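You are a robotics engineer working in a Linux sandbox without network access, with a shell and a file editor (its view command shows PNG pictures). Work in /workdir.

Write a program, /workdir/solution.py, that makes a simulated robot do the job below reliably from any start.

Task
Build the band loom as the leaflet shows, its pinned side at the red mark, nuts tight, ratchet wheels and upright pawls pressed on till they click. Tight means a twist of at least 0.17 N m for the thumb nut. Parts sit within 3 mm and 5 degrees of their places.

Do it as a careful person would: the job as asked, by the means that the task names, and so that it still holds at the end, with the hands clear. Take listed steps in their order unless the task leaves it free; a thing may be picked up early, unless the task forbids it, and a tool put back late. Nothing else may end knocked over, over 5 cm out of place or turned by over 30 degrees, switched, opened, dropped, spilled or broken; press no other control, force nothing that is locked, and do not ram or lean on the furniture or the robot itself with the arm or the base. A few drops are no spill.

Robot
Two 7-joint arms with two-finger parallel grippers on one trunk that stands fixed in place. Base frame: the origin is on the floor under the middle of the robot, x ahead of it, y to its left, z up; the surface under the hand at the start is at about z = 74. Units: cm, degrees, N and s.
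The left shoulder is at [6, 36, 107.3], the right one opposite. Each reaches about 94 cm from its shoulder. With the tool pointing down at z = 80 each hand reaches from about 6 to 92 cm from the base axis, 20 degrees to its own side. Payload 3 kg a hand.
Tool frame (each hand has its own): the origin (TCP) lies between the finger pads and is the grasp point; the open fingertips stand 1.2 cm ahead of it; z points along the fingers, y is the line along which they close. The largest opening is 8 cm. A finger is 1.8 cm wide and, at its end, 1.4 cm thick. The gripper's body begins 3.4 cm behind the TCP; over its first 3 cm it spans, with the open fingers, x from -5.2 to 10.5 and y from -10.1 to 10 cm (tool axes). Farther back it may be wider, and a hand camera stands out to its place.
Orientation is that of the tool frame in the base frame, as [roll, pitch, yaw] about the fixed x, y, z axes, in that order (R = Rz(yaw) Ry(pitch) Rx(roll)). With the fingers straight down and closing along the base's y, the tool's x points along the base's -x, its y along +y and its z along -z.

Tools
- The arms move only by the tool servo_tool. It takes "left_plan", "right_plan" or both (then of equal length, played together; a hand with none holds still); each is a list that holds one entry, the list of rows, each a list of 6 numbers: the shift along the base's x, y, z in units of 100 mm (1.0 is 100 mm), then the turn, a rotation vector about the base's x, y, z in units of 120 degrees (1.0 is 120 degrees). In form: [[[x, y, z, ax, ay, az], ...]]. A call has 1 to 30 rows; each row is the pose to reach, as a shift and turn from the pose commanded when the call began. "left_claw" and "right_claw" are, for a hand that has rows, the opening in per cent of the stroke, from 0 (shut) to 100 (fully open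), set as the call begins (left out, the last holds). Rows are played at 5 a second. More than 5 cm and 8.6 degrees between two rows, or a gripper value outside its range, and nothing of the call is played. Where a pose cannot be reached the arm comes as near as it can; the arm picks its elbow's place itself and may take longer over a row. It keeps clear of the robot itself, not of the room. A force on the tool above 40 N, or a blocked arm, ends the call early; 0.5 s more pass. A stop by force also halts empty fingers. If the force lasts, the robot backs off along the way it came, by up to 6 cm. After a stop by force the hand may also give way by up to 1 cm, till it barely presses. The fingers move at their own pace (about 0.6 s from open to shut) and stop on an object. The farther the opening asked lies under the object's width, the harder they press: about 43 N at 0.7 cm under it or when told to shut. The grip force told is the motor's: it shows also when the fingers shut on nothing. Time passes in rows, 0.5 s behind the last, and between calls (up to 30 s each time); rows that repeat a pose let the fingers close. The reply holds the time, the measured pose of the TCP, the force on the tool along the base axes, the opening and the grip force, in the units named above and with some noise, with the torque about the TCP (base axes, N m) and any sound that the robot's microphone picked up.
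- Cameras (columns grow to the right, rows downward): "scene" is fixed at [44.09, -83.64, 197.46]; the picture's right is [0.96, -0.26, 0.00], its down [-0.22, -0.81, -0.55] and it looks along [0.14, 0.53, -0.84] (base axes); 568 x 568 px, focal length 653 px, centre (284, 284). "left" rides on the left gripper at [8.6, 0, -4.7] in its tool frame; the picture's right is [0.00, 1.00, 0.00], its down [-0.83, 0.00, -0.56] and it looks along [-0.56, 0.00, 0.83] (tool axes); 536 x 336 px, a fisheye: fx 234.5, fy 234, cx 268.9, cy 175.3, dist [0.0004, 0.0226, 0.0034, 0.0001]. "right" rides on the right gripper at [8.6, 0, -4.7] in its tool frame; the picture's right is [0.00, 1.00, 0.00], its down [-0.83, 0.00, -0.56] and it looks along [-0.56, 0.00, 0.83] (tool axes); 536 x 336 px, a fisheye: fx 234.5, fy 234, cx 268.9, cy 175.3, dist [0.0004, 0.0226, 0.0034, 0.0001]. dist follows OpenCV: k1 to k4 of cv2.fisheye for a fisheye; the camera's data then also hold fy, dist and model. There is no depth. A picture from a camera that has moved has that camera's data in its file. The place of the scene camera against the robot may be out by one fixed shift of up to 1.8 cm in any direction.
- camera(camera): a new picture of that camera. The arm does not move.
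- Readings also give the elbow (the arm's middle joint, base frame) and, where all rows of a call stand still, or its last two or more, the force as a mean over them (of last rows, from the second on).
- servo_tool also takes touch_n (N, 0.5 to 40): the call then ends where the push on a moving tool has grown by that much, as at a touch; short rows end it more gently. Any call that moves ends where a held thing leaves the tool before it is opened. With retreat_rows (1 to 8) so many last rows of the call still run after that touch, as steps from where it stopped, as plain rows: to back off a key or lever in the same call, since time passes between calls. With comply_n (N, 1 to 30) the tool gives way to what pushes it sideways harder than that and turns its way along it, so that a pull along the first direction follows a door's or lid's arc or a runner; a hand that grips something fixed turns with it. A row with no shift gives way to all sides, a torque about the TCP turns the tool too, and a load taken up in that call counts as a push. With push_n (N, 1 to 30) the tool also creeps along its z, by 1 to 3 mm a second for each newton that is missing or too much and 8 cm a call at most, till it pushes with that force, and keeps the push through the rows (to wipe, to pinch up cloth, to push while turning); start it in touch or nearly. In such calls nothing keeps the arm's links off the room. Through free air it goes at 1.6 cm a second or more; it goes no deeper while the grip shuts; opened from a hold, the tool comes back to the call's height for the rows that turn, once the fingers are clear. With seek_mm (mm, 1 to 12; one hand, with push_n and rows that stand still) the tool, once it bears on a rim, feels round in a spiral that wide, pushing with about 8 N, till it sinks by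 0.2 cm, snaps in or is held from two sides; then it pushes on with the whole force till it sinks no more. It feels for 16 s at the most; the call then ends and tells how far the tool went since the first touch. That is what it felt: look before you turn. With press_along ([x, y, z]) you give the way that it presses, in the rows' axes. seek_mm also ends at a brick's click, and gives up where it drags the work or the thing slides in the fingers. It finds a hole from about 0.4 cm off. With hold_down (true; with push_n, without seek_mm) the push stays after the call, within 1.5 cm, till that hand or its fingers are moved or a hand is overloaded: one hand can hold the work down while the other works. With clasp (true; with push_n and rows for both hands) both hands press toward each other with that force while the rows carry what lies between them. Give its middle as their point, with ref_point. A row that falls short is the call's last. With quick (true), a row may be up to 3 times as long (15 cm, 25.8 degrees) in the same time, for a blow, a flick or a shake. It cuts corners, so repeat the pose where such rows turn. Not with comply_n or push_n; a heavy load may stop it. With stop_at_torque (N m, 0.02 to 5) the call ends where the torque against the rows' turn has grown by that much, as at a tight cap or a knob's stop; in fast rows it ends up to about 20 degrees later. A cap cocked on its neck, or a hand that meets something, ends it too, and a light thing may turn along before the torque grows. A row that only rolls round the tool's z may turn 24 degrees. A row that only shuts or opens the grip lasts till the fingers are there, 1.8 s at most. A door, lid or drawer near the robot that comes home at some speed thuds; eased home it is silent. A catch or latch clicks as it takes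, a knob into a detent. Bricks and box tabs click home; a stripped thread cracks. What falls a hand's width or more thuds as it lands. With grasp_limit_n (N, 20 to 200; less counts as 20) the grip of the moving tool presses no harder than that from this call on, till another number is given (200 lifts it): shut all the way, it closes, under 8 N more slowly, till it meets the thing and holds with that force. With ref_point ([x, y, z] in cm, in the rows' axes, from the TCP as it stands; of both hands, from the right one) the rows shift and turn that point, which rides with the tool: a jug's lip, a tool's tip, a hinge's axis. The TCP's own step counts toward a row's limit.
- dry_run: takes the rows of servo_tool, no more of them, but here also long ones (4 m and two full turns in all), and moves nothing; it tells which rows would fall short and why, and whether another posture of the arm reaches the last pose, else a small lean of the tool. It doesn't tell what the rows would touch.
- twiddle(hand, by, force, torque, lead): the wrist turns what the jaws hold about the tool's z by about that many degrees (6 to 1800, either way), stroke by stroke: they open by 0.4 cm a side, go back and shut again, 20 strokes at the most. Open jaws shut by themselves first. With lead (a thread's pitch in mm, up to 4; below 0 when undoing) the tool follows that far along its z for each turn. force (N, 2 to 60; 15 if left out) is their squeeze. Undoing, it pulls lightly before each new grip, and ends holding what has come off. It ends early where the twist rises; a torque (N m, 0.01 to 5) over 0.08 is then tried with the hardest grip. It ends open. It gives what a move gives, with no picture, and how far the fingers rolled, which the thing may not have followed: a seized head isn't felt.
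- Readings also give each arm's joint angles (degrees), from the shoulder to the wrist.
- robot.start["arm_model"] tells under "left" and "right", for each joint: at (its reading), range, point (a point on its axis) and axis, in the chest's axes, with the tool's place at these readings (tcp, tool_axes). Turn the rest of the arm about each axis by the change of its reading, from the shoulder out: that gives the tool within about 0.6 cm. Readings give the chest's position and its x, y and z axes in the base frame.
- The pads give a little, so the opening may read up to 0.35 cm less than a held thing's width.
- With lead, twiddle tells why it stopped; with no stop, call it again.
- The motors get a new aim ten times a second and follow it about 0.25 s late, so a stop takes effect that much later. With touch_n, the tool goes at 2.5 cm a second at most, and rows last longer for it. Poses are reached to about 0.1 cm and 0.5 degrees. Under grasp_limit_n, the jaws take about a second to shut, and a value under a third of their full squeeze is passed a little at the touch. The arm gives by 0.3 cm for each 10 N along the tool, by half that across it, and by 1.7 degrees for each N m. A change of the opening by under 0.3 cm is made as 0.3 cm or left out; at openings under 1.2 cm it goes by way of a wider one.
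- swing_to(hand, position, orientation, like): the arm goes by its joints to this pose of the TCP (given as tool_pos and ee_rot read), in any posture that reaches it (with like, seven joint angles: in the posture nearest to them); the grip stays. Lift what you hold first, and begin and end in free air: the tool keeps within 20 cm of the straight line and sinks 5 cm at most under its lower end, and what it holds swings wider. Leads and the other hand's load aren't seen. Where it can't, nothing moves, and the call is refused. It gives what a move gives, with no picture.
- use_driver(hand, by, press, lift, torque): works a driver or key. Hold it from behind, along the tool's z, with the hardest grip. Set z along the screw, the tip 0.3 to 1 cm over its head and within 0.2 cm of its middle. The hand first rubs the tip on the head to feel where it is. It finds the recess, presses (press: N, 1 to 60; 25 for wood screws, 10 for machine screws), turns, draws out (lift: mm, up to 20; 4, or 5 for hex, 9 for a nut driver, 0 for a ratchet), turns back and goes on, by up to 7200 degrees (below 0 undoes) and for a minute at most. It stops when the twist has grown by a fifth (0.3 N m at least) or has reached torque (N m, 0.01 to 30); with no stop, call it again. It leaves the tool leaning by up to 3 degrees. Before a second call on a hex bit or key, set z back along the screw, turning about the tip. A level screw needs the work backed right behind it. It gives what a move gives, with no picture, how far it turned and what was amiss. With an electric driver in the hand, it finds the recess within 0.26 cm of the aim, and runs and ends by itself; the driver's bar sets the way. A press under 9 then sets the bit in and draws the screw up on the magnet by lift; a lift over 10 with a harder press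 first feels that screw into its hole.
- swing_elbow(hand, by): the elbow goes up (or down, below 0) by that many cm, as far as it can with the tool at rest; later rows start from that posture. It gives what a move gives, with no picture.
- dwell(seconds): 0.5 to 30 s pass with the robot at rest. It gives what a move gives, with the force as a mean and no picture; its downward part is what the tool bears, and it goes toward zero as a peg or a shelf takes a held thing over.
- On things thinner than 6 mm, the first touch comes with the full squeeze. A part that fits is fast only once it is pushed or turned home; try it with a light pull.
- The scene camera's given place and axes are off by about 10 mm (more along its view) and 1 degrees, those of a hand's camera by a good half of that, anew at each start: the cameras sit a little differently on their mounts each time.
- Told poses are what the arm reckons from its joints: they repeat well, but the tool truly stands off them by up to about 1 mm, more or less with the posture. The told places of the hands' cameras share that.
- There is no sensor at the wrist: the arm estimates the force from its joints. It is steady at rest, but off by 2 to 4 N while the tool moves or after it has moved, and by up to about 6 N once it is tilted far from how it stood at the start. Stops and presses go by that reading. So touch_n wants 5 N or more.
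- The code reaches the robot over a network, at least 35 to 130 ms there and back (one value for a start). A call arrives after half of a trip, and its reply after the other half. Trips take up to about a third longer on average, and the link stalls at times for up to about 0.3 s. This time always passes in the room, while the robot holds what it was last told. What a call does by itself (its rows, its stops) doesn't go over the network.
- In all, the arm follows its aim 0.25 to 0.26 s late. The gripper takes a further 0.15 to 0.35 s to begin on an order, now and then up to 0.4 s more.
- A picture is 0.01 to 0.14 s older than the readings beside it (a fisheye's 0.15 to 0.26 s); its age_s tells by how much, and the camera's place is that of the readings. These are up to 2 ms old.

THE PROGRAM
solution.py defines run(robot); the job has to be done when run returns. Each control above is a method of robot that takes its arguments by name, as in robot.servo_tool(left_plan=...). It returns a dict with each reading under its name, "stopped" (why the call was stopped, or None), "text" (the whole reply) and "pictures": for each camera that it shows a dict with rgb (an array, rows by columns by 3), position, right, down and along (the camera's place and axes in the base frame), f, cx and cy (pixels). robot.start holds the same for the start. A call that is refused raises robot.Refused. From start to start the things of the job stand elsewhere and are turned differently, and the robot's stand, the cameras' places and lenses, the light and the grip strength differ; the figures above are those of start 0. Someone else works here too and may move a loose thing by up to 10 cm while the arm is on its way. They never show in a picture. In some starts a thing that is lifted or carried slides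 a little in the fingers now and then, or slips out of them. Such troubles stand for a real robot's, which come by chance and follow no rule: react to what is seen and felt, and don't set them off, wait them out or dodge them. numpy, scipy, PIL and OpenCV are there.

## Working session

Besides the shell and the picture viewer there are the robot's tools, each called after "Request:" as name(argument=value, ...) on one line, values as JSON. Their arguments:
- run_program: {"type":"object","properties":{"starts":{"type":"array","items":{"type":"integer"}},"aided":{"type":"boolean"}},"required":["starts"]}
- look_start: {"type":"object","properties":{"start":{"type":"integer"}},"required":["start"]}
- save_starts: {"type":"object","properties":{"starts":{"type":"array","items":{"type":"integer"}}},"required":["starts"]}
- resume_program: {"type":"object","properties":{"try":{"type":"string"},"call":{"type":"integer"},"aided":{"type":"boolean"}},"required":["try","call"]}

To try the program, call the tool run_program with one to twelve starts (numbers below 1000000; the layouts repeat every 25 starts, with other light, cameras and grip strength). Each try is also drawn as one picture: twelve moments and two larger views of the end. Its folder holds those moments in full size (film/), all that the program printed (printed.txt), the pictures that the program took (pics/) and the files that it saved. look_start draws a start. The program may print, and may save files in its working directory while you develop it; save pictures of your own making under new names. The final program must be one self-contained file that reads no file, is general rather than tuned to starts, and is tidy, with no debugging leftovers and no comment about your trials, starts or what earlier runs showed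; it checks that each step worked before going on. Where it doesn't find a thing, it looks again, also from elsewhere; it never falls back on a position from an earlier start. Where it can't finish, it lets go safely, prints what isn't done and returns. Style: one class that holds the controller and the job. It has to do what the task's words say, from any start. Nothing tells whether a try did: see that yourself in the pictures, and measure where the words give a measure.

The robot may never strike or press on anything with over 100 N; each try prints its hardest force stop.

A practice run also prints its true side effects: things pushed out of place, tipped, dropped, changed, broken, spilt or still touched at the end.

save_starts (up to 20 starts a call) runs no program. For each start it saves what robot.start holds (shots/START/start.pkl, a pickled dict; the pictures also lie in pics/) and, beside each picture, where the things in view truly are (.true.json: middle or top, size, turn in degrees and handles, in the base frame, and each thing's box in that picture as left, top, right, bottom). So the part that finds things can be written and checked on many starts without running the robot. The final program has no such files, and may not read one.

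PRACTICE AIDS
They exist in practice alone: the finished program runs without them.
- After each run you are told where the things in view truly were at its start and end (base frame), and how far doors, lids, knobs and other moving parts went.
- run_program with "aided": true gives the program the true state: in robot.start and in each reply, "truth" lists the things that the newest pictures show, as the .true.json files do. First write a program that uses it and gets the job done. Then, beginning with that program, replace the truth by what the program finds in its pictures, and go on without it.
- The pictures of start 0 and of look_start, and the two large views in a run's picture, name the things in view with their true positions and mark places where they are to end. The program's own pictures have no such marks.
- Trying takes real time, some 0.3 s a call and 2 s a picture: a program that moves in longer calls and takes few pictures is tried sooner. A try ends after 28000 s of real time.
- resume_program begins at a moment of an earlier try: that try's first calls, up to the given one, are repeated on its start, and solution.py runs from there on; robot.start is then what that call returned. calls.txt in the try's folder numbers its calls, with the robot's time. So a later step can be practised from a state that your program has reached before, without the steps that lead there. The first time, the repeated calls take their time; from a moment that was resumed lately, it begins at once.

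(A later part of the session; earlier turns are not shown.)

```bash
cd /workdir && cat src/g_plan.py
```

```text
# ---------------------------------------------------------------- planning grips and paths

FACING = turn(x=90)
# A nut slides on till this far over the rail, and is first run down to this height; the pitch of its thread.
THREAD, SNUG_NUT, PITCH = 0.62, 0.1, 0.1
# The leaflet's steps: what is done, to which kind of part, and that part's seat in the loom's frame.
STEPS = ([("set in", "pinned", lying(0, -ROW, 0, SLAB)), ("set in", "plain", lying(0, ROW, 180, SLAB))]
         + [("set in", "board", shift(u, 0, SLAB)) for u in (BOARD_U, -BOARD_U)] + [("set in", "heddle", shift(0, 0, SLAB))]
         + [("set in", "roller", shift(u, 0, ROLLER_W)) for u in (-ROLLER_U, ROLLER_U)]
         + [("set in", "warp", shift(-BEAM_U, 0, BEAM_W)), ("set in", "cloth", shift(BEAM_U, 0, BEAM_W))]
         + [("set in", "rail", shift(0, v, PANEL_TOP)) for v in (ROW, -ROW)]
         + [(action, "nut", shift(u, v, RAIL_TOP + THREAD)) for u, v in STUDS for action in ("set in", "run down")]
         + [("tighten", "nut", shift(u, v, RAIL_TOP)) for u, v in STUDS + STUDS[::2]]
         + [("press on", "wheel", shift(u, -5.55, BEAM_W) @ FACING) for u in (-BEAM_U, BEAM_U)]
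         + [("press on", "pawl", shift(u, -5.5, PIN_W) @ FACING @ turn(z=90)) for u in (-PIN_U, PIN_U)])
# For each kind: its width in the fingers, how far it goes into its seat, and its height when on the table.
WIDTH = {"pinned": 1.5, "plain": 1.5, "board": 0.8, "heddle": 0.6, "roller": 1.4, "warp": 3.8, "cloth": 3.0,
         "rail": 1.5, "nut": 2.4, "wheel": 2.4, "pawl": 1.8}
ENTRY = {"pinned": 1.4, "plain": 1.4, "board": 8.5, "heddle": 8.5, "roller": 0.95, "warp": 1.3, "cloth": 1.3,
         "rail": 2.5, "nut": 0.7, "wheel": 1.4, "pawl": 1.1}
REST = {"pinned": 1.4, "plain": 1.4, "board": 0.0, "heddle": 0.0, "roller": 0.7, "warp": 1.9, "cloth": 1.5,
        "rail": 0.0, "nut": 0.0, "wheel": 0.0, "pawl": 0.0}
# The blocks by which a fallen part can be pinched: middle, half sizes and the axes along which the fingers may close.
PANEL_BLOCKS = [((0, 0, 4.25), (13.5, 0.75, 4.25), (1,))] + [((u, 0, -0.7), (2, 0.75, 0.7), (0,)) for u in (-8, 8)]
BLOCKS = {"pinned": PANEL_BLOCKS, "plain": PANEL_BLOCKS, "board": [((0, 0, 2.5), (0.4, 4.45, 2.5), (0, 2))],
          "heddle": [((0, 0, 4.15), (0.3, 4.45, 4.15), (0,)), ((0, 0, 11.2), (0.3, 3.85, 2.9), (0, 1))],
          "roller": [((0, 0, 0), (0.7, 3.9, 0.7), (0,))], "warp": [((0, 0, 0), (1.9, 3, 1.9), (0,))],
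          "cloth": [((0, 0, 0), (1.5, 3, 1.5), (0,))], "rail": [((0, 0, 0.6), (13.5, 0.75, 0.6), (1, 2))],
          "nut": [((0, 0, 0.6), (1.2, 1.2, 0.6), (1, 2))], "pawl": [((0, 0, 0.6), (0.9, 0.9, 0.6), (1, 2))],
          "wheel": [((0, 0, 1.55), (1.18, 1.18, 0.75), (1,)), ((0, 0, 0.4), (1.2, 2.35, 0.4), (1,))]}
# How much wider than a part the fingers open as a rule, and in a tight spot; their widest opening.
GAPE, TIGHT_GAPE, OPEN = 1.1, 0.7, 8.0
FOREARM_SHAPE = make_shape([block(5.0, (-6, 13), 5.0, "arm", 1), block((-30, 0), (-6, 13), 4.5, "arm")], plain=(0, 1))


def fingertip_depth(lean):
    return 1.2 * np.cos(np.radians(lean)) + 0.9 * abs(np.sin(np.radians(lean)))


def usual_grips(kind):
    """The ways to hold a kind that stands upright, each as a cost and the tool's pose in the kind's frame."""
    def over(point, yaws, leans, cost=0.0, floor=None):
        for yaw, lean in product(yaws, leans):
            height = point[2] if floor is None else floor + fingertip_depth(lean)
            yield cost + abs(lean) / 10, pointing_down((point[0], point[1], height), yaw, lean)

    if kind in ("pinned", "plain"):
        options = [over((u, 0, 7.3), (0, 180), (0, 7, 14, -7, -14, -25, -35), abs(u) / 2) for u in (0, 2, -2, 6.8, -6.8)]
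    elif kind == "board":
        options = [over((0, 0, 4.9), (90, -90), (0, 8, -8)), over((0, -4.2, 4.6), (-90,), (-35, -45)),
                   over((0, -4.2, 4.6), (90,), (33, 40))]
    elif kind == "heddle":
        options = [over((0, 0, 14.3), (90, -90), (0, 8, 16, 24, -12, -24, -36))]
    elif kind in ROLLING:
        options = [over((0, v, max(0.3, 1.45 - REST[kind])), (90, -90), (0, 10, -10, -20, -30), abs(v) / 2) for v in (0, 1.2, -1.2)]
    elif kind == "rail":
        options = [over((u, 0, 0), (0, 180), (0, 8, -10, -20), abs(u) / 8, 0.3) for u in (0, 3, -3, 6.5, -6.5)]
    elif kind == "nut":
        options = [over((0, 0, 0), (0,), (0, 10, 20, -15, -30), 0, 0.25)]
    elif kind == "wheel":
        options = [over((0, 0, 0), (0,), (0, 10, 18, -15, -25), 0, 0.95), over((0.9, 0, 0), (0,), (-26, -30, -33, -36, -40), 1, 1.2)]
    else:
        options = [over((-0.5, 0, 0), (180, 0), (0, 10, 18, -15, -30), 0, 0.3)]
    return [option for group in options for option in group]


def pinches(kind):
    """Ways to hold a kind that lies anyhow, from every side of its blocks: cost, the tool's pose and the width."""
    for middle, half, axes in BLOCKS[kind]:
        for closing, facing, side in product(axes, range(3), (1, -1)):
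            if facing == closing:
                continue
            face, span = shift(*middle), half[3 - closing - facing]
            face[:3, 1:3] = np.eye(3)[:, [closing, facing]] * (1, side)
            face[:3, 0] = np.cross(face[:3, 1], face[:3, 2])
            floor = max(0.2 - half[facing], half[facing] - 2.8)
            offsets = np.linspace(0.7 - span, span - 0.7, 3 + 2 * int(span / 4)) if span > 1.3 else (0.0,)
            for offset, yaw, lean in product(offsets, (0, 180), (0, 14, -14, 27, -27, 42, -42)):
                back = (fingertip_depth(lean) - 0.5) / np.cos(np.radians(lean))
                hold = face @ pointing_down((offset, 0, floor + 0.5), yaw, lean) @ shift(z=-back)
                yield 4 + abs(lean) / 10 + np.linalg.norm(hold[:3, 3] - SHAPES[kind].centre) / 3, hold, 2 * half[closing]


@lru_cache
def grips(kind):
    """All ways to hold a kind."""
    return ([Record(cost=cost, hold=hold, width=WIDTH[kind], gape=GAPE, usual=True) for cost, hold in usual_grips(kind)]
            + [Record(cost=cost, hold=hold, width=width, gape=TIGHT_GAPE, usual=False) for cost, hold, width in pinches(kind)])


@lru_cache
def likenesses(kind):
    """The turns after which a kind is as it was, each with a cost, the cheapest first."""
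    rolls = (0, 12, -12, 22, -22, 32, -32, 42, -42) if kind in ROLLING else (0,)
    return [(abs(roll) / 20, turn(z=yaw) @ turn(y=roll)) for roll in rolls for yaw in np.arange(0, 360, PERIOD.get(kind, 360))]


def cloud(things):
    return np.vstack([carry(thing.pose, thing.shape.skin) for thing in things])


def room(shape, pose, points):
    """The distance from a shape to the nearest of some points, up to 3."""
    local = pose[:3, :3].T @ points.T - (pose[:3, 3] @ pose[:3, :3])[:, None]
    near = ((local > shape.low[:, None] - 3) & (local < shape.high[:, None] + 3)).all(0)
    return depth_in(shape, local[:, near].T).min(initial=3.0)


def hand_room(hand, tool, width, points):
    """The distance from a gripper and its forearm to the table and to some points."""
    shape, arm = hand_shape(round(width, 1)), arm_of(hand, tool)
    frame, side = shift(*(SHOULDER[hand] + arm.way * arm.length)), unit(np.cross(UP, arm.forearm))
    frame[:3, :3] = np.array([arm.forearm, side, np.cross(arm.forearm, side)]).T
    return min(room(FOREARM_SHAPE, frame, points), room(shape, tool, points), carry(tool, shape.skin)[:, 2].min() - TABLE)


def hold_cost(hand, part, pose, hold, points, grip=None):
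    """The cost of a hold on a part that is at a pose, or inf. The open hand has to come and go along its
    fingers, the shut one along the part's way in: from the front into a level seat, else from above."""
    tool, grip = pose @ hold, grip or grips(part.kind)[0]
    level = abs(pose[2, 2]) < 0.5 and pose is not part.pose
    if level and (tool[2, 0] < 0.9 or tool[2, 2] > 0.02):
        return np.inf
    if not level and (tool[2, 2] > -0.55 or not reaches(hand, tool, 0.5 * (pose[2, 3] > TABLE + 0.1))):
        return np.inf
    if part.kind == "nut" and pose is not part.pose and pose[2, 3] > TABLE + 1 and tool[2, 2] > -0.999:
        return np.inf
    both, clear = np.vstack([points, carry(pose, part.shape.skin)]), 3.0
    for way, opening, obstacles in ((-tool[:3, 2], min(grip.width + grip.gape, OPEN), both), (pose[:3, 2] if level else UP, grip.width, points)):
        for back in (0.0, 1.0, 2.5, 4.0):
            clear = min(clear, hand_room(hand, moved(tool, way * back), opening, obstacles) + 0.15 * min(back, 1))
            if clear < 0.12:
                return np.inf
    if level:
        return 10 * abs(tool[2, 1])
    arm = arm_of(hand, tool)
    return max(0.0, arm.length - STRETCH + 3) ** 2 / 4 + max(0.0, 1 - clear) + abs(arm.spin - np.mean(SPIN_RANGE[hand])) / 400


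def choices_for(kind, hands=HANDS, usual=True):
    """Pairs of a hand and the number of a grip: the usual grips, or all."""
    return [(hand, number) for hand in hands for number, grip in enumerate(grips(kind)) if grip.usual or not usual]


def holds(part, pose, points, choices):
    """For each choice of hand and grip that works on a part at a pose: its cost and the tool's pose in the part's frame."""
    found = {}
    for hand, number in choices:
        grip, best = grips(part.kind)[number], np.inf
        for cost, likeness in likenesses(part.kind):
            if cost < best:
                cost += hold_cost(hand, part, pose, likeness @ grip.hold, points, grip)
                if cost < best:
                    best = cost
                    found[hand, number] = Record(hand=hand, cost=cost + grip.cost / 2, hold=likeness @ grip.hold, width=grip.width)
    return found


def cheapest(taking, leaving, goal):
    """The best carry that is among both sets of holds, or None."""
    shared = [Record(take=taking[key], leave=leaving[key], goal=goal, cost=taking[key].cost + leaving[key].cost, first=None)
              for key in leaving if key in taking]
    return min(shared, key=lambda plan: plan.cost, default=None)


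def by_rest(part, points, taking, wanted, rests):
    """The best carry to one of the first rests where the part can be taken anew in one of the wanted ways, or None."""
    upright = [key for key, take in taking.items() if take.hold[2, 2] < -0.55]
    upright, relays = sorted(upright, key=lambda key: (not grips(part.kind)[key[1]].usual, taking[key].cost))[:60], []
    for rest in rests if upright else ():
        onward = [hold.cost for hold in holds(part, rest, points, wanted).values()]
        plan = onward and cheapest(taking, holds(part, rest, points, upright), rest)
        if plan:
            plan.cost += min(onward) + 10
            relays.append(plan)
        if len(relays) == 4:
            break
    return min(relays, key=lambda plan: plan.cost, default=None)


def meeting(part, pair, points):
    """The pose in the air in which two hands, each leaning in from its own side, can both hold a part; or None."""
    left, right = (pair[hand] for hand in HANDS)
    down = unit(left[:3, 2] + right[:3, 2])
    across = left[:3, 3] - right[:3, 3] - 20 * (left[:3, 2] - right[:3, 2])
    across = unit(across - (across @ down) * down)
    frame = shift(*(left[:3, 3] + right[:3, 3]) / 2)
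    frame[:3, :3] = np.array([np.cross(down, across), across, -down]).T
    for height, yaw in product(range(96, 114, 4), (0, 20, -20)):
        pose = lying(60, 0, yaw, height) @ inverse(frame)
        if room(part.shape, pose, points) > 2.9 and all(
                reaches(hand, pose @ hold, 2, 25) and hand_room(hand, pose @ hold, OPEN, points) > 2.9 for hand, hold in pair.items()):
            return pose
    return None


def by_passing(part, points, taking, leaving, goal):
    """The best carry in which one hand takes the part and the other takes it over in the air, or None."""
    def apart(first, second):
        clear = 1.0
        for mover, still in ((first, second), (second, first)):
            obstacles = carry(still.hold, hand_shape(round(still.width, 1)).skin)
            for back in (0.0, 2.0, 5.0):
                clear = min(clear, room(hand_shape(round(min(mover.width + GAPE, OPEN), 1)), mover.hold @ shift(z=-back), obstacles))
                if clear < 0.25:
                    return clear
        return clear

    pairs = []
    for first, leave, (cost, likeness) in product(taking.values(), leaving.values(), likenesses(part.kind)):
        if first.hand != leave.hand:
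            take = Record(hand=leave.hand, hold=likeness @ leave.hold, width=leave.width)
            between = first.hold[:3, 3] - take.hold[:3, 3] - 8 * (first.hold[:3, 2] - take.hold[:3, 2])
            if between @ between > 8 ** 2:
                pairs.append((first.cost + leave.cost + cost + 40 / np.sqrt(between @ between), first, take, leave))
    best = None
    for cost, first, take, leave in sorted(pairs, key=lambda pair: pair[0]):
        if best and cost > best.cost:
            break
        clear = apart(first, take)
        if clear >= 0.25 and (best is None or cost + 4 * (1 - clear) < best.cost):
            air = meeting(part, {first.hand: first.hold, take.hand: take.hold}, points)
            if air is not None:
                best = Record(take=take, leave=leave, goal=goal, cost=cost + 4 * (1 - clear),
                              first=Record(take=first, leave=first, goal=air))
    return best


def plan_carry(part, goals, things, rests=(), hands=HANDS):
    """The next carry that brings a part toward the first of some goals that can be had, or None. If no single grip
    serves at both ends, the part is taken anew from a rest on the table, or passed from hand to hand. Rails and boards
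    always go to a rest after that, since their place in the fingers is hard to see."""
    points, leaving = cloud([thing for thing in things if thing is not part]), {}
    taking = holds(part, part.pose, points, choices_for(part.kind))
    for place in goals:
        found = holds(part, place, points, choices_for(part.kind, hands))
        plan = cheapest(taking, found, place)
        if plan:
            return plan
        if found and not leaving:
            goal, leaving = place, found
    if not leaving:
        return None
    rests, serving = list(rests), sorted(leaving, key=lambda choice: leaving[choice].cost)[:6]
    plan = by_rest(part, points, taking, serving, rests)
    if plan:
        return plan
    taking = holds(part, part.pose, points, choices_for(part.kind, usual=False))
    plan = by_rest(part, points, taking, serving, rests)
    if not plan and part.kind not in ("rail", "board"):
        plan = by_passing(part, points, taking, leaving, goal)
    for rest in islice((rest for rest in rests if holds(part, rest, points, serving)), 0, 12, 3):
        plan = plan or by_passing(part, points, taking, holds(part, rest, points, choices_for(part.kind, usual=False)), rest)
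    if plan:
        plan.cost += 20
    return plan


def plan_drag(part, things, table):
    """A hand, the pose in which its shut fingers bear on a part's top, and the way to draw the part clear; or None."""
    points, own = cloud([thing for thing in things if thing is not part]), carry(part.pose, inner_points(part.shape)[0])
    others, top = cKDTree(points), own[own[:, 2] > own[:, 2].max() - 0.2]

    def freedom(way):
        on_table = min(cv2.pointPolygonTest(table.outline, tuple(point[:2] + way[:2]), True) for point in own[::7]) > 1
        blocked = min(others.query(own + share * way)[0].min() for share in (0.25, 0.5, 0.75)) < 0.9 * min(0.6, others.query(own)[0].min())
        return (on_table and not blocked) * np.minimum(others.query(own + way)[0], 9).mean()

    ways = sorted((5 * turn(z=angle)[:3, 0] for angle in range(0, 360, 30)), key=freedom, reverse=True)
    spots = top[np.argsort(np.linalg.norm(top - top.mean(0), axis=1))[::max(1, len(top) // 5)]]
    for way, spot, lean, hand, yaw in product(ways[:3], spots, (0, -20, 20, -35), HANDS, range(0, 360, 30)):
        tool = pointing_down(spot + UP * (0.2 + fingertip_depth(lean)), yaw, lean)
        if freedom(way) and all(reaches(hand, pose, 1) and hand_room(hand, pose, 0.0, points) > 0.3
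                                for pose in (moved(tool, step) for step in (0 * way, way / 2, way, 3 * UP))):
            return hand, tool, way
    return None


def plan_backing(rail, goal, things):
    """For each hand that can hold the rail right behind a goal, its hold."""
    points, found = cloud([thing for thing in things if thing is not rail]), {}
    u = np.copysign(6.5, (inverse(rail.pose) @ goal)[0, 3])
    for hand in HANDS:
        tries = [pointing_down((u, 0, 1.55), yaw, lean) for yaw in (0, 180) for lean in (0, 8, -8)]
        costs = [hold_cost(hand, rail, rail.pose, hold, points) + 50 * (1 + hold[2, 2]) for hold in tries]
        if min(costs) < np.inf:
            found[hand] = Record(hand=hand, hold=tries[np.argmin(costs)], width=WIDTH["rail"])
    return found


def over_nut(hand, nut, roll):
    """The tool's pose for turning a nut, with the fingertips clear of the rail."""
    return pointing_down((*nut.pose[:2, 3], TABLE + RAIL_TOP + 1.65), bearing(hand, nut.pose[:2, 3]) + roll)


def free_places(part, things, table, near, clear=2.2):
    """Poses in which a part can rest on the table, well clear of the things, the nearest to a point first."""
    others = cKDTree(np.vstack([cloud([thing for thing in things if thing is not part])[:, :2], table.clutter]))
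    spots = level_grid((45, 86, -75, 75), TABLE + REST[part.kind], 3.0).reshape(-1, 3)
    for x, y, z in sorted(spots, key=lambda spot: np.linalg.norm(spot[:2] - near)):
        for yaw in np.arange(0, PERIOD.get(part.kind, 360), 45 if part.kind == "board" else 90):
            pose = lying(x, y, yaw, z)
            corners = carry(pose, [(a[0], b[1], 0) for a in (part.shape.low, part.shape.high) for b in (part.shape.low, part.shape.high)])
            if (min(cv2.pointPolygonTest(table.outline, tuple(corner[:2]), True) for corner in corners) > 2.0
                    and others.query(carry(pose, part.shape.skin)[:, :2], distance_upper_bound=6)[0].min() > clear):
                yield pose


def clear_above(hand, tool, width, things):
    """A pose drawn within reach and raised till the hand is clear of the things."""
    points, tool = cloud(things), within_reach(hand, tool)
    while tool[2, 3] < 105 and hand_room(hand, tool, width, points) < 1.5:
        tool = within_reach(hand, moved(tool, UP))
    return tool


def route(hand, start, goal, width, things, load=None):
    """Poses that lead a hand and its load from start to goal, over the things at the lowest safe level.
    The last stretch down is slow."""
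    points = cloud([thing for thing in things if thing is not load])
    held = load and inverse(start) @ load.pose

    def safe(tool):
        return hand_room(hand, tool, width, points) > 1.3 and (
            load is None or min(room(load.shape, tool @ held, points), carry(tool @ held, load.shape.skin)[:, 2].min() - TABLE + 0.5) > 1.5)

    for level in np.arange(min(start[2, 3], goal[2, 3], 110), 112, 2.0):
        first, last = (within_reach(hand, moved(pose, UP * max(0.0, level - pose[2, 3]))) for pose in (start, goal))
        if all(safe(within_reach(hand, tool)) for tool in [first] + stretch_of(hand, first, last, 1.5, 6.0)):
            break
    pace, near = 3.5 if load else 4.5, within_reach(hand, moved(goal, UP * np.clip(last[2, 3] - goal[2, 3], 0, 4)))
    path = stretch_of(hand, start, first, pace) + [first] if first[2, 3] > start[2, 3] + 0.1 else []
    path += [within_reach(hand, tool) for tool in stretch_of(hand, first, last, pace)] + [last]
    descent = stretch_of(hand, last, near, 2.5) + stretch_of(hand, near, goal, 1.0)
    if min(hand_room(hand, tool, width, points) for tool in descent) < -0.2:
        raise RuntimeError("the %s hand has no room where it is to go" % hand)
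    return path + descent


def footprint_room(base, pose, points):
    return room(base.shape, pose, points * (1, 1, 0) + (0, 0, TABLE + 1))


def slide_of(start, end):
    """Poses in which the base slides over the table from start to end."""
    step = gap(start, end)
    count = int(max(1, np.ceil(np.linalg.norm(step[:3]) + abs(step[5]) / 4)))
    return [moved(start, step * share) for share in np.arange(count + 1) / count]


def plan_site(base, things, table):
    """The path of the base to the table's edge, between the racks. It turns its red mark to the front on the
    way, at a place where its feet stay on the table."""
    racks, y = cloud([thing for thing in things if thing.kind in RACKED]), base.pose[1, 3]
    edge = max(min(x for x in np.arange(40, 70, 0.25) if cv2.pointPolygonTest(table.outline, (x, y + side), False) >= 0)
               for side in (-16, 16))
    askew = np.radians(min(abs(wrap(heading(base.pose) + 90)), 68))
    pivot = edge + 7.3 * np.cos(askew) + 16 * np.sin(askew)
    paths = []
    for aside in sorted(np.arange(-6.0, 6.5), key=lambda aside: abs(y + aside)):
        marks = [base.pose, lying(pivot, y + aside, heading(base.pose)), lying(pivot, y + aside, -90), lying(edge + 7.3, y + aside, -90)]
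        paths.append([base.pose] + [pose for start, end in zip(marks, marks[1:]) for pose in slide_of(start, end)[1:]])
    return max(paths, key=lambda path: min(2.0, *(footprint_room(base, pose, racks) for pose in path[::-2])))


def plan_slide(path, things):
    """The longest first part of a path along which two hands can lead the base by its studs, and their holds."""
    points, found = cloud(things), {hand: [] for hand in HANDS}
    marks = sorted({*range(0, len(path), 3), len(path) - 1})
    for hand, (u, v), lean, yaw in product(HANDS, STUDS, (0, 15, 30), range(0, 360, 30)):
        hold, tools = pointing_down((u, v, STUD_TOP - 2.0), yaw, lean), []
        for tool in (path[mark] @ hold for mark in marks):
            if not reaches(hand, tool, 1.0) or hand_room(hand, tool, 2.5, points) < 1 or tools and abs(arm_of(hand, tool).spin - arm_of(hand, tools[-1]).spin) > 90:
                break
            tools.append(tool)
        if tools:
            cost = lean + max(arm.length + abs(arm.spin) / 20 for arm in (arm_of(hand, tool) for tool in tools))
            found[hand].append(Record(cost=cost, u=u, hold=hold, y=np.array([tool[1, 3] for tool in tools])))
    options = [(0, 0.0, None)]
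    for left, right in product(found["left"], found["right"]):
        count = min(len(left.y), len(right.y))
        count = int(np.cumprod(left.y[:count] > right.y[:count] - 3).sum())
        if left.u != right.u and count > 1:
            options.append((marks[count - 1] + 1, -left.cost - right.cost, {"left": left.hold, "right": right.hold}))
    length, _, pair = max(options, key=lambda option: option[:2])
    return path[:length], pair
```

```bash
cd /workdir && sed -n 1,360p src/h_builder.py
```

```text
# ---------------------------------------------------------------- the job

# Pairs of lookouts for the two hands: x, y, yaw and lean.
LOOKOUTS = (((57, 50, 0, 0), (57, -22, 0, 0)), ((57, 14, 0, 0), (57, -60, 0, 0)),
            ((72, 8, -180, -18), (74, -52, 180, -18)), ((74, 44, -180, -18), (72, -18, 180, -18)))
PARKING = {"left": pointing_down((48, 47, 105)), "right": pointing_down((48, -47, 105))}
# Where a hand ends up when it swings from pointing down to pointing ahead, and the joint angles for both.
AHEAD = {"left": pointing_down((54, 8, 104), 180, -90), "right": pointing_down((54, -8, 104), 180, -90)}
DOWN_POSTURE, AHEAD_POSTURE = [-6, -18, -6, 140, -3, 58, -10], [45, 5, 0, 145, -130, 68, -18]
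WHOLE_TABLE = (48, 99, -76, 70)
# How far off a part in the fingers may be and how far to search, in the tool's axes: as taken, and after it has slid.
SNUG, SNUG_ROUGH = (0.08, 0.03, 0.05, 0.1, 0.2, 0.2), (0.08, 0.02, 0.05, 0.01, 0.2, 0.1)
SLID, SLID_ROUGH = (0.3, 0.03, 0.3, 0.2, 3, 0.3), (0.25, 0.02, 0.25, 0.01, 2, 0.1)
# The same for a pawl, which is held by its round end, and for a part that the other hand holds.
TWISTED, TWISTED_ROUGH = (0.3, 0.1, 0.3, 0.2, 3, 4), (0.25, 0.05, 0.25, 0.01, 2, 2)
OFFERED, OFFERED_ROUGH = (0.3, 0.3, 0.3, 1, 2, 1), (0.2, 0.2, 0.2, 0.3, 1, 0.3)
# How far before a part the hand stops to look, and how far from the other hand it turns.
HOVER, STANDOFF = 4.5, 14.0
# The angle of one stroke on a nut, and the twist to reach (N m).
STROKE, TIGHT = 280, 0.27


class LoomBuilder:
    """Finds the parts, slides the base to the table's edge and seats the parts in the leaflet's order."""

    def __init__(self, robot):
        self.robot, self.readings = robot, robot.start
        self.aim = {hand: self.tool(hand) for hand in HANDS}
        self.told = {hand: inverse(self.tool(hand)) @ self.camera_pose(robot.start["pictures"][hand]) for hand in HANDS}
        self.mount = {hand: Record(pose=self.told[hand]) for hand in HANDS}
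        self.load = dict.fromkeys(HANDS)
        self.things, self.base, self.table, self.clicked = [], None, None, False

    # ------------------------------------------------------------ arms and cameras

    def tool(self, hand):
        pose = shift(*self.readings[hand + "_tool_pos"])
        pose[:3, :3] = Rotation.from_euler("xyz", self.readings[hand + "_ee_rot"], degrees=True).as_matrix()
        return pose

    def width(self, hand):
        return self.readings[hand + "_width"]

    @staticmethod
    def claws(width, *hands):
        return {hand + "_claw": 12.5 * min(width, OPEN) for hand in hands}

    def hand_points(self, hand):
        return carry(self.tool(hand), hand_shape(round(self.width(hand), 1)).skin)

    @staticmethod
    def camera_pose(picture):
        pose = shift(*picture["position"])
        pose[:3, :3] = Rotation.from_matrix(np.array([picture[k] for k in ("right", "down", "along")]).T).as_matrix()
        return pose

    def note(self, readings):
        """Takes in a reply: held parts go with their hands."""
        self.readings = readings
        self.clicked |= "snap" in readings["text"] or "click" in readings["text"]
        for hand, load in self.load.items():
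            if load:
                load.part.pose = self.tool(hand) @ load.held

    def play(self, paths, rest=0, **options):
        """Leads hands through poses, and tells whether they came to the end unhindered."""
        count = max(map(len, paths.values())) + rest
        paths = {hand: path + path[-1:] * (count - len(path)) for hand, path in paths.items()}
        done = 0
        while done < count:
            rows = {hand: np.array([gap(self.aim[hand], pose) for pose in path[done:done + 30]]) for hand, path in paths.items()}
            wide = np.flatnonzero(np.max([np.linalg.norm(r[:, 3:], axis=1) for r in rows.values()], axis=0) > 165)
            size = wide[0] if len(wide) else min(30, count - done)
            plans = {hand + "_plan": [(r[:size] / (10, 10, 10, 120, 120, 120)).tolist()] for hand, r in rows.items()}
            self.note(self.robot.servo_tool(**plans, **options))
            done += size
            stopped = self.readings["stopped"]
            for hand, path in paths.items():
                if not stopped and "push_n" not in options:
                    self.aim[hand] = path[done - 1]
                elif "touch_n" in options and "on the row's line" in stopped:
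                    way = unit(gap(self.aim[hand], path[done - 1])[:3])
                    self.aim[hand] = moved(self.aim[hand], way * (gap(self.aim[hand], self.tool(hand))[:3] @ way))
                else:
                    self.aim[hand] = self.tool(hand)
            for hand in paths:
                if self.load[hand] and "(%s hand): the held thing left" % hand in (stopped or ""):
                    self.lose(hand)
            if stopped:
                return False
        return True

    def lose(self, hand):
        """Notes that a part has slipped from the fingers. That is felt late, so it is sought a little back along its way."""
        load, self.load[hand] = self.load[hand], None
        part, back = load.part, (load.origin - load.part.pose)[:2, 3]
        x, y = part.pose[:2, 3] + unit(back) * min(6.0, np.linalg.norm(back) / 2)
        part.pose, part.lost = lying(x, y, heading(part.pose), TABLE + REST[part.kind]), True
        raise RuntimeError("the %s slipped from the fingers" % part.kind)

    def go(self, hand, goal, pace=3.0, rest=0, **options):
        return self.play({hand: stretch_of(hand, self.aim[hand], goal, pace)}, rest, **options)

    def set_fingers(self, width, *hands):
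        self.play({hand: [self.aim[hand]] for hand in hands}, **self.claws(width, *hands))

    def travel(self, hand, goal, width=None):
        """Takes a hand over the things to a pose."""
        load = self.load[hand] and self.load[hand].part
        path = route(hand, self.aim[hand], goal, width or self.width(hand), self.things, load)
        if not self.play({hand: path}, rest=2, **(self.claws(width, hand) if width else {})):
            raise RuntimeError("the %s hand was stopped on its way: %s" % (hand, self.readings["stopped"]))
        if (np.abs(gap(self.tool(hand), goal)) > (2,) * 3 + (10,) * 3).any():
            self.aim[hand] = self.tool(hand)
            raise RuntimeError("the %s hand fell short" % hand)

    def park(self, hand):
        if np.linalg.norm(gap(self.aim[hand], PARKING[hand])) > 5:
            self.travel(hand, PARKING[hand])

    def swing(self, hand, goal, posture):
        """Goes by the joints to a pose with the fingers pointing ahead or down."""
        angles = [180, -90, 0] if goal[0, 2] > 0.5 else [180, 0, 180]
        self.note(self.robot.swing_to(hand=hand, position=goal[:3, 3].tolist(), orientation=angles, like=posture))
        self.aim[hand] = self.tool(hand)

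    def line_up(self, hand, goal, way):
        """Brings the held part exactly to a pose. It always arrives along the same way, since the joints stick a little."""
        load, aim = self.load[hand], goal
        for _ in range(4):
            tool = aim @ inverse(load.held)
            self.play({hand: stretch_of(hand, self.aim[hand], moved(tool, -0.8 * way), 2.0) + [moved(tool, -0.4 * way), tool]}, rest=2)
            miss = gap(load.part.pose, goal)
            ends = miss[:3] + np.cross(np.radians(miss[3:]), (load.part.shape.skin * (1, 1, 0)) @ goal[:3, :3].T)
            if np.linalg.norm(np.cross(ends, way), axis=1).max() < 0.05 and np.linalg.norm(miss[3:]) < 0.5 and abs(miss[:3] @ way) < 0.15:
                break
            aim = moved(aim, 0.8 * miss)

    def look(self, hand):
        """A view from a hand's camera. A picture is older than its pose, so it waits till the arm has stopped creeping."""
        for _ in range(3):
            before = self.tool(hand)
            self.note(self.robot.dwell(seconds=0.5))
            if (np.abs(gap(before, self.tool(hand))) < (0.08,) * 3 + (0.15,) * 3).all():
                break
        picture = self.robot.camera(camera=hand)["pictures"][hand]
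        shades = [Record(shape=finger_shade(round(self.width(hand), 1)), pose=self.tool(hand)),
                  Record(shape=hand_shape(round(self.width(OTHER[hand]), 1)), pose=self.tool(OTHER[hand]))]
        return Record(rgb=picture["rgb"], image=picture["rgb"].astype(np.float32), dist=np.array(picture["dist"]),
                      focus=np.array([picture["f"], picture["fy"]]), centre=np.array([picture["cx"], picture["cy"]]),
                      tool=self.camera_pose(picture) @ inverse(self.told[hand]), mount=self.mount[hand], shades=shades)

    # ------------------------------------------------------------ knowing where things are

    def group(self, thing):
        """The things that move together with one, the carrier first."""
        carrier = thing.rack or thing
        return [carrier] + [other for other in self.things if other.rack is carrier]

    def look_round(self):
        """Views of the whole table from above."""
        views = []
        self.play({hand: stretch_of(hand, self.aim[hand], within_reach(hand, moved(self.aim[hand], (105 - self.aim[hand][2, 3]) * UP)))
                   for hand in HANDS})
        for spots in LOOKOUTS:
            goals = {hand: pointing_down((x, y, 105), yaw, lean) for hand, (x, y, yaw, lean) in zip(HANDS, spots)}
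            self.play({hand: stretch_of(hand, self.aim[hand], goals[hand]) for hand in HANDS}, rest=2)
            views += [self.look(hand) for hand in HANDS]
        return views

    def find(self, views, kind):
        """Adds the likeliest new thing of a kind, with what stands in it, and gives that group."""
        first = new_thing(kind, lying(0, 0, 0))
        group = [first] + [new_thing(inside, first.pose @ offset, first) for inside, offset in RACKED.get(kind, ())]
        put_at(group, likeliest(views, self.things, group, WHOLE_TABLE)[1])
        self.things += group
        return group

    def survey(self):
        """Finds the table and all things on it, and how the hands' cameras truly sit."""
        views, mounts = self.look_round(), list(self.mount.values())
        for mount in mounts:
            mount.table = table_colour([view for view in views if view.mount is mount])
        large = [self.find(views, kind) for kind in ("base", "panel rack", "board rack", "cradle")]
        for mount in mounts:
            fit([view for view in views if view.mount is mount], self.things, large[:1], FLAT, (0.3, 0.3, 0.01, 0.01, 0.01, 0.7), [mount])
        for group in large[1:]:
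            fit(views, self.things, [group], FLAT, ROUGH)
        fit(views, self.things, large, FLAT, None, mounts)
        for kind in ["rail", "wheel", "pawl"] * 2 + ["nut"] * 4:
            fit(views, self.things, [self.find(views, kind)], FLAT, ROUGH)
        fit(views, self.things, [[thing] for thing in self.things], FLAT, None, mounts)
        pinned, plain = large[1][1:]
        if pins_seen(views, self.things, plain) > pins_seen(views, self.things, pinned):
            pinned.pose, plain.pose = plain.pose, pinned.pose
        self.base, self.table = large[0][0], table_plan(views, self.things)

    def refit(self, views, thing):
        """Corrects the place of a thing at rest, and tells whether it is about where it was thought to be."""
        members = self.group(thing)
        before = shift(*members[0].pose[:3, 3])
        group, phases = [Record(shape=NO_SHAPE, pose=before)] + members, (0, 7.5, -7.5) if members[0].kind == "wheel" else (0,)
        found = best_fit(views, self.things, group, [before @ turn(z=phase) for phase in phases], FLAT, ROUGH)
        if found.share > 0.5 and colour_share(views, self.things, thing)[0] > 0.3:
            return True
        put_at(group, before)
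        return False

    def refit_loom(self, views):
        """Corrects the place of the loom by its base and side panels, since the other parts have play."""
        firm = [thing for thing in self.group(self.base) if thing.kind in ("base", "pinned", "plain")]
        others = [Record(pose=self.base.pose)] + [thing for thing in self.group(self.base) if thing.kind not in ("base", "pinned", "plain")]
        found = fit(views, self.things, [firm], (0.3, 0.3, 0.04, 0.04, 0.04, 0.7), (0.25, 0.25, 0.01, 0.01, 0.01, 0.6))[0]
        put_at(others, self.base.pose)
        if found.share < 0.4:
            raise RuntimeError("the loom is not where it was")

    def view_of(self, hand, point, side, height):
        """A view of a point from a height. The side is the camera's bearing, from the robot's side toward the hand's own."""
        tool = pointing_down((*point[:2], height), bearing(hand, point) + (side if hand == "right" else -side))
        self.travel(hand, clear_above(hand, tool @ shift(x=0.25 * (height - TABLE)), self.width(hand), self.things))
        return self.look(hand)

    def find_again(self, hand, thing, moved_away=True):
        """Looks for the base, a rack or what stands in them: round its old place from three sides, then all over the table."""
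        group, views = self.group(thing), []
        others = [other for other in self.things if all(other is not member for member in group)]
        (x, y), reach = group[0].pose[:2, 3], 13 + np.linalg.norm(group[0].shape.high[:2])
        self.park(OTHER[hand])
        for side in (0, 60, -60, None):
            if side is None:
                views, box = self.look_round(), WHOLE_TABLE
            else:
                views, box = views + [self.view_of(hand, (x, y), side, 99)], (x - reach, x + reach, y - reach, y + reach)
            if not moved_away and self.refit(views, thing):
                return
            put_at(group, likeliest(views, others, group, box)[1])
            if self.refit(views, thing):
                return
        if thing.kind not in WIDTH:
            raise RuntimeError("the %s cannot be found" % thing.kind)
        self.find_part(thing)

    def find_part(self, part):
        """Looks for a part that may lie anyhow: round its place, then all over the table, and closely where it shows."""
        others, (x, y) = [thing for thing in self.things if thing is not part], part.pose[:2, 3]
        reach, part.rack, part.lost = 14 + np.linalg.norm(part.shape.high[:2]), None, True
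        for box in ((x - reach, x + reach, y - reach, y + reach), WHOLE_TABLE):
            hand = nearer_hand(part.pose[:3, 3])
            self.park(OTHER[hand])
            views = self.look_round() if box is WHOLE_TABLE else [self.view_of(hand, (x, y), side, 98) for side in (-90, 10, 130)]
            part.pose = likeliest_pose(views, others, part, box)
            centre = carry(part.pose, part.shape.centre)
            hand = nearer_hand(centre)
            self.park(OTHER[hand])
            views += [self.view_of(hand, centre, side, centre[2] + 10) for side in (180, 70, -40)]
            size = 4 + np.linalg.norm(part.shape.high - part.shape.low) / 2
            part.pose = likeliest_pose(views, others, part, (centre[0] - size, centre[0] + size, centre[1] - size, centre[1] + size))
            if fit_fallen(views, self.things, part) > 0.45 and colour_share(views, self.things, part)[0] > 0.35:
                part.lost, part.astray = False, True
                return
        raise RuntimeError("the %s cannot be found" % part.kind)

    def refit_load(self, hand, views):
        """Corrects where the held part sits in the fingers, and notes if it has slid or tilted in them."""
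        load, tool = self.load[hand], self.tool(hand)
        group = [Record(shape=NO_SHAPE, pose=tool), load.part]
        share, pose = fit(views, self.things, [group], SNUG, SNUG_ROUGH)[0].share, group[0].pose
        twists, spread = ((0, 8, -8), (TWISTED, TWISTED_ROUGH)) if load.part.kind == "pawl" else ((0,), (SLID, SLID_ROUGH))
        slides = [shift(x, 0, z) @ turn(0, tilt, twist)
                  for (x, z), tilt, twist in product(((0, 0), (0, 0.7), (0, -0.7), (0.7, 0), (-0.7, 0)), (0, 6, -6, 12, -12), twists)]
        for _ in range(3):
            found = best_fit(views, self.things, group, [pose @ slide for slide in slides[:1 if share > 0.75 else None]], *spread)
            if found.share < share + 0.08:
                break
            share, pose = found.share, group[0].pose
        put_at(group, pose)
        load.held = inverse(tool) @ load.part.pose
        load.slid |= (np.abs(gap(tool, pose)) > (0.45,) * 3 + (3,) * 3).any()

    # ------------------------------------------------------------ taking and leaving

    def grasp(self, part, take):
        """Shuts a hand on a part. Tells whether it has it. From right above it, a rail's ends and the length of a
        thin part are hard to see, so these are first viewed from aside."""
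        hand, opening, views = take.hand, min(take.width + GAPE, OPEN), []
        over = part.pose @ take.hold @ shift(z=-HOVER)
        if part.rack is None and part.kind in ("rail", "board", "heddle", "pinned", "plain"):
            sideways = np.copysign(55, np.mean(SPIN_RANGE[hand]) - arm_of(hand, over).spin)
            aside = over @ shift(x=9) if part.kind == "rail" else moved(over, np.array([0, 0, 2, 0, 0, sideways]))
            self.travel(hand, clear_above(hand, aside, opening, self.things), opening)
            views.append(self.look(hand))
        self.travel(hand, over, opening)
        return self.refit(views + [self.look(hand)], part) and self.close_on(part, take)

    def close_on(self, part, take):
        """From just before a part, goes on with the fingers as wide as there is room, and shuts them. Tells whether it has it."""
        hand, tool = take.hand, part.pose @ take.hold
        points = np.vstack([cloud(self.things), self.hand_points(OTHER[hand])])
        opening = max((min(take.width + gape, OPEN) for gape in (2.6, 1.8, GAPE, TIGHT_GAPE)),
                      key=lambda width: min(room(hand_shape(round(width, 1)), tool @ shift(z=-back), points) for back in (0, 1.5, 3)))
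        self.go(hand, tool @ shift(z=-HOVER + 0.5), rest=1, **self.claws(opening, hand))
        if self.go(hand, tool, 0.5, touch_n=9) or np.linalg.norm(gap(self.tool(hand), tool)[:3]) < 0.3:
            self.set_fingers(0, hand)
            if abs(self.width(hand) - take.width) < 0.25:
                return True
            self.set_fingers(opening, hand)
        self.go(hand, tool @ shift(z=-HOVER))
        return False

    def load_up(self, part, plan, origin):
        """Notes that a hand has a part. The fingers have squared it up, except in the plane of their pads."""
        hand = plan.take.hand
        off = gap(inverse(plan.take.hold), inverse(self.tool(hand)) @ part.pose) * (1, 0, 1, 0, 1, 0)
        self.load[hand] = Record(part=part, held=moved(inverse(plan.leave.hold), off), origin=origin, slid=False)
        part.rack = None

    def pick(self, part, plan):
        """Takes a part and lifts it out of what it stands in. Tells whether that worked; if not, it looks for the part anew."""
        hand = plan.take.hand
        self.park(OTHER[hand])
        if not self.grasp(part, plan.take):
            if part.rack:
                self.find_again(hand, part)
            else:
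                self.find_part(part)
            return False
        self.load_up(part, plan, part.pose)
        self.go(hand, moved(self.aim[hand], 2.5 * UP), 0.8)
        return True

    def take_over(self, part, plan):
        """One hand offers the part that it holds, and the other takes it."""
        hand, giver, opening = plan.take.hand, OTHER[plan.take.hand], min(plan.take.width + GAPE, OPEN)
        self.travel(giver, plan.first.goal @ inverse(self.load[giver].held))
        self.refit_load(giver, [self.look(giver)])
        tool = part.pose @ plan.take.hold
        if room(hand_shape(round(opening, 1)), tool, self.hand_points(giver)) < 0.1:
            raise RuntimeError("the %s has slid in the fingers" % part.kind)
        self.travel(hand, tool @ shift(z=-STANDOFF), opening)
        self.go(hand, tool @ shift(z=-HOVER), 2.0, rest=2)
        fit([self.look(hand)], self.things, [[Record(shape=NO_SHAPE, pose=self.tool(giver)), part]], OFFERED, OFFERED_ROUGH)
        self.load[giver].held = inverse(self.tool(giver)) @ part.pose
        if not self.close_on(part, plan.take):
            self.go(hand, tool @ shift(z=-STANDOFF))
            raise RuntimeError("the %s could not be taken over" % part.kind)
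        self.load_up(part, plan, self.load[giver].origin)
        self.let_go(giver, STANDOFF)
        self.park(giver)

    def let_go(self, hand, back=HOVER):
        """Opens the fingers a little and draws them off the part."""
        self.load[hand] = None
        self.set_fingers(self.width(hand) + GAPE + 0.1, hand)
        self.go(hand, self.aim[hand] @ shift(z=-back), 1.5, rest=2)

    def set_down(self, hand, goal):
        """Stands the held part on the table."""
        load = self.load[hand]
```

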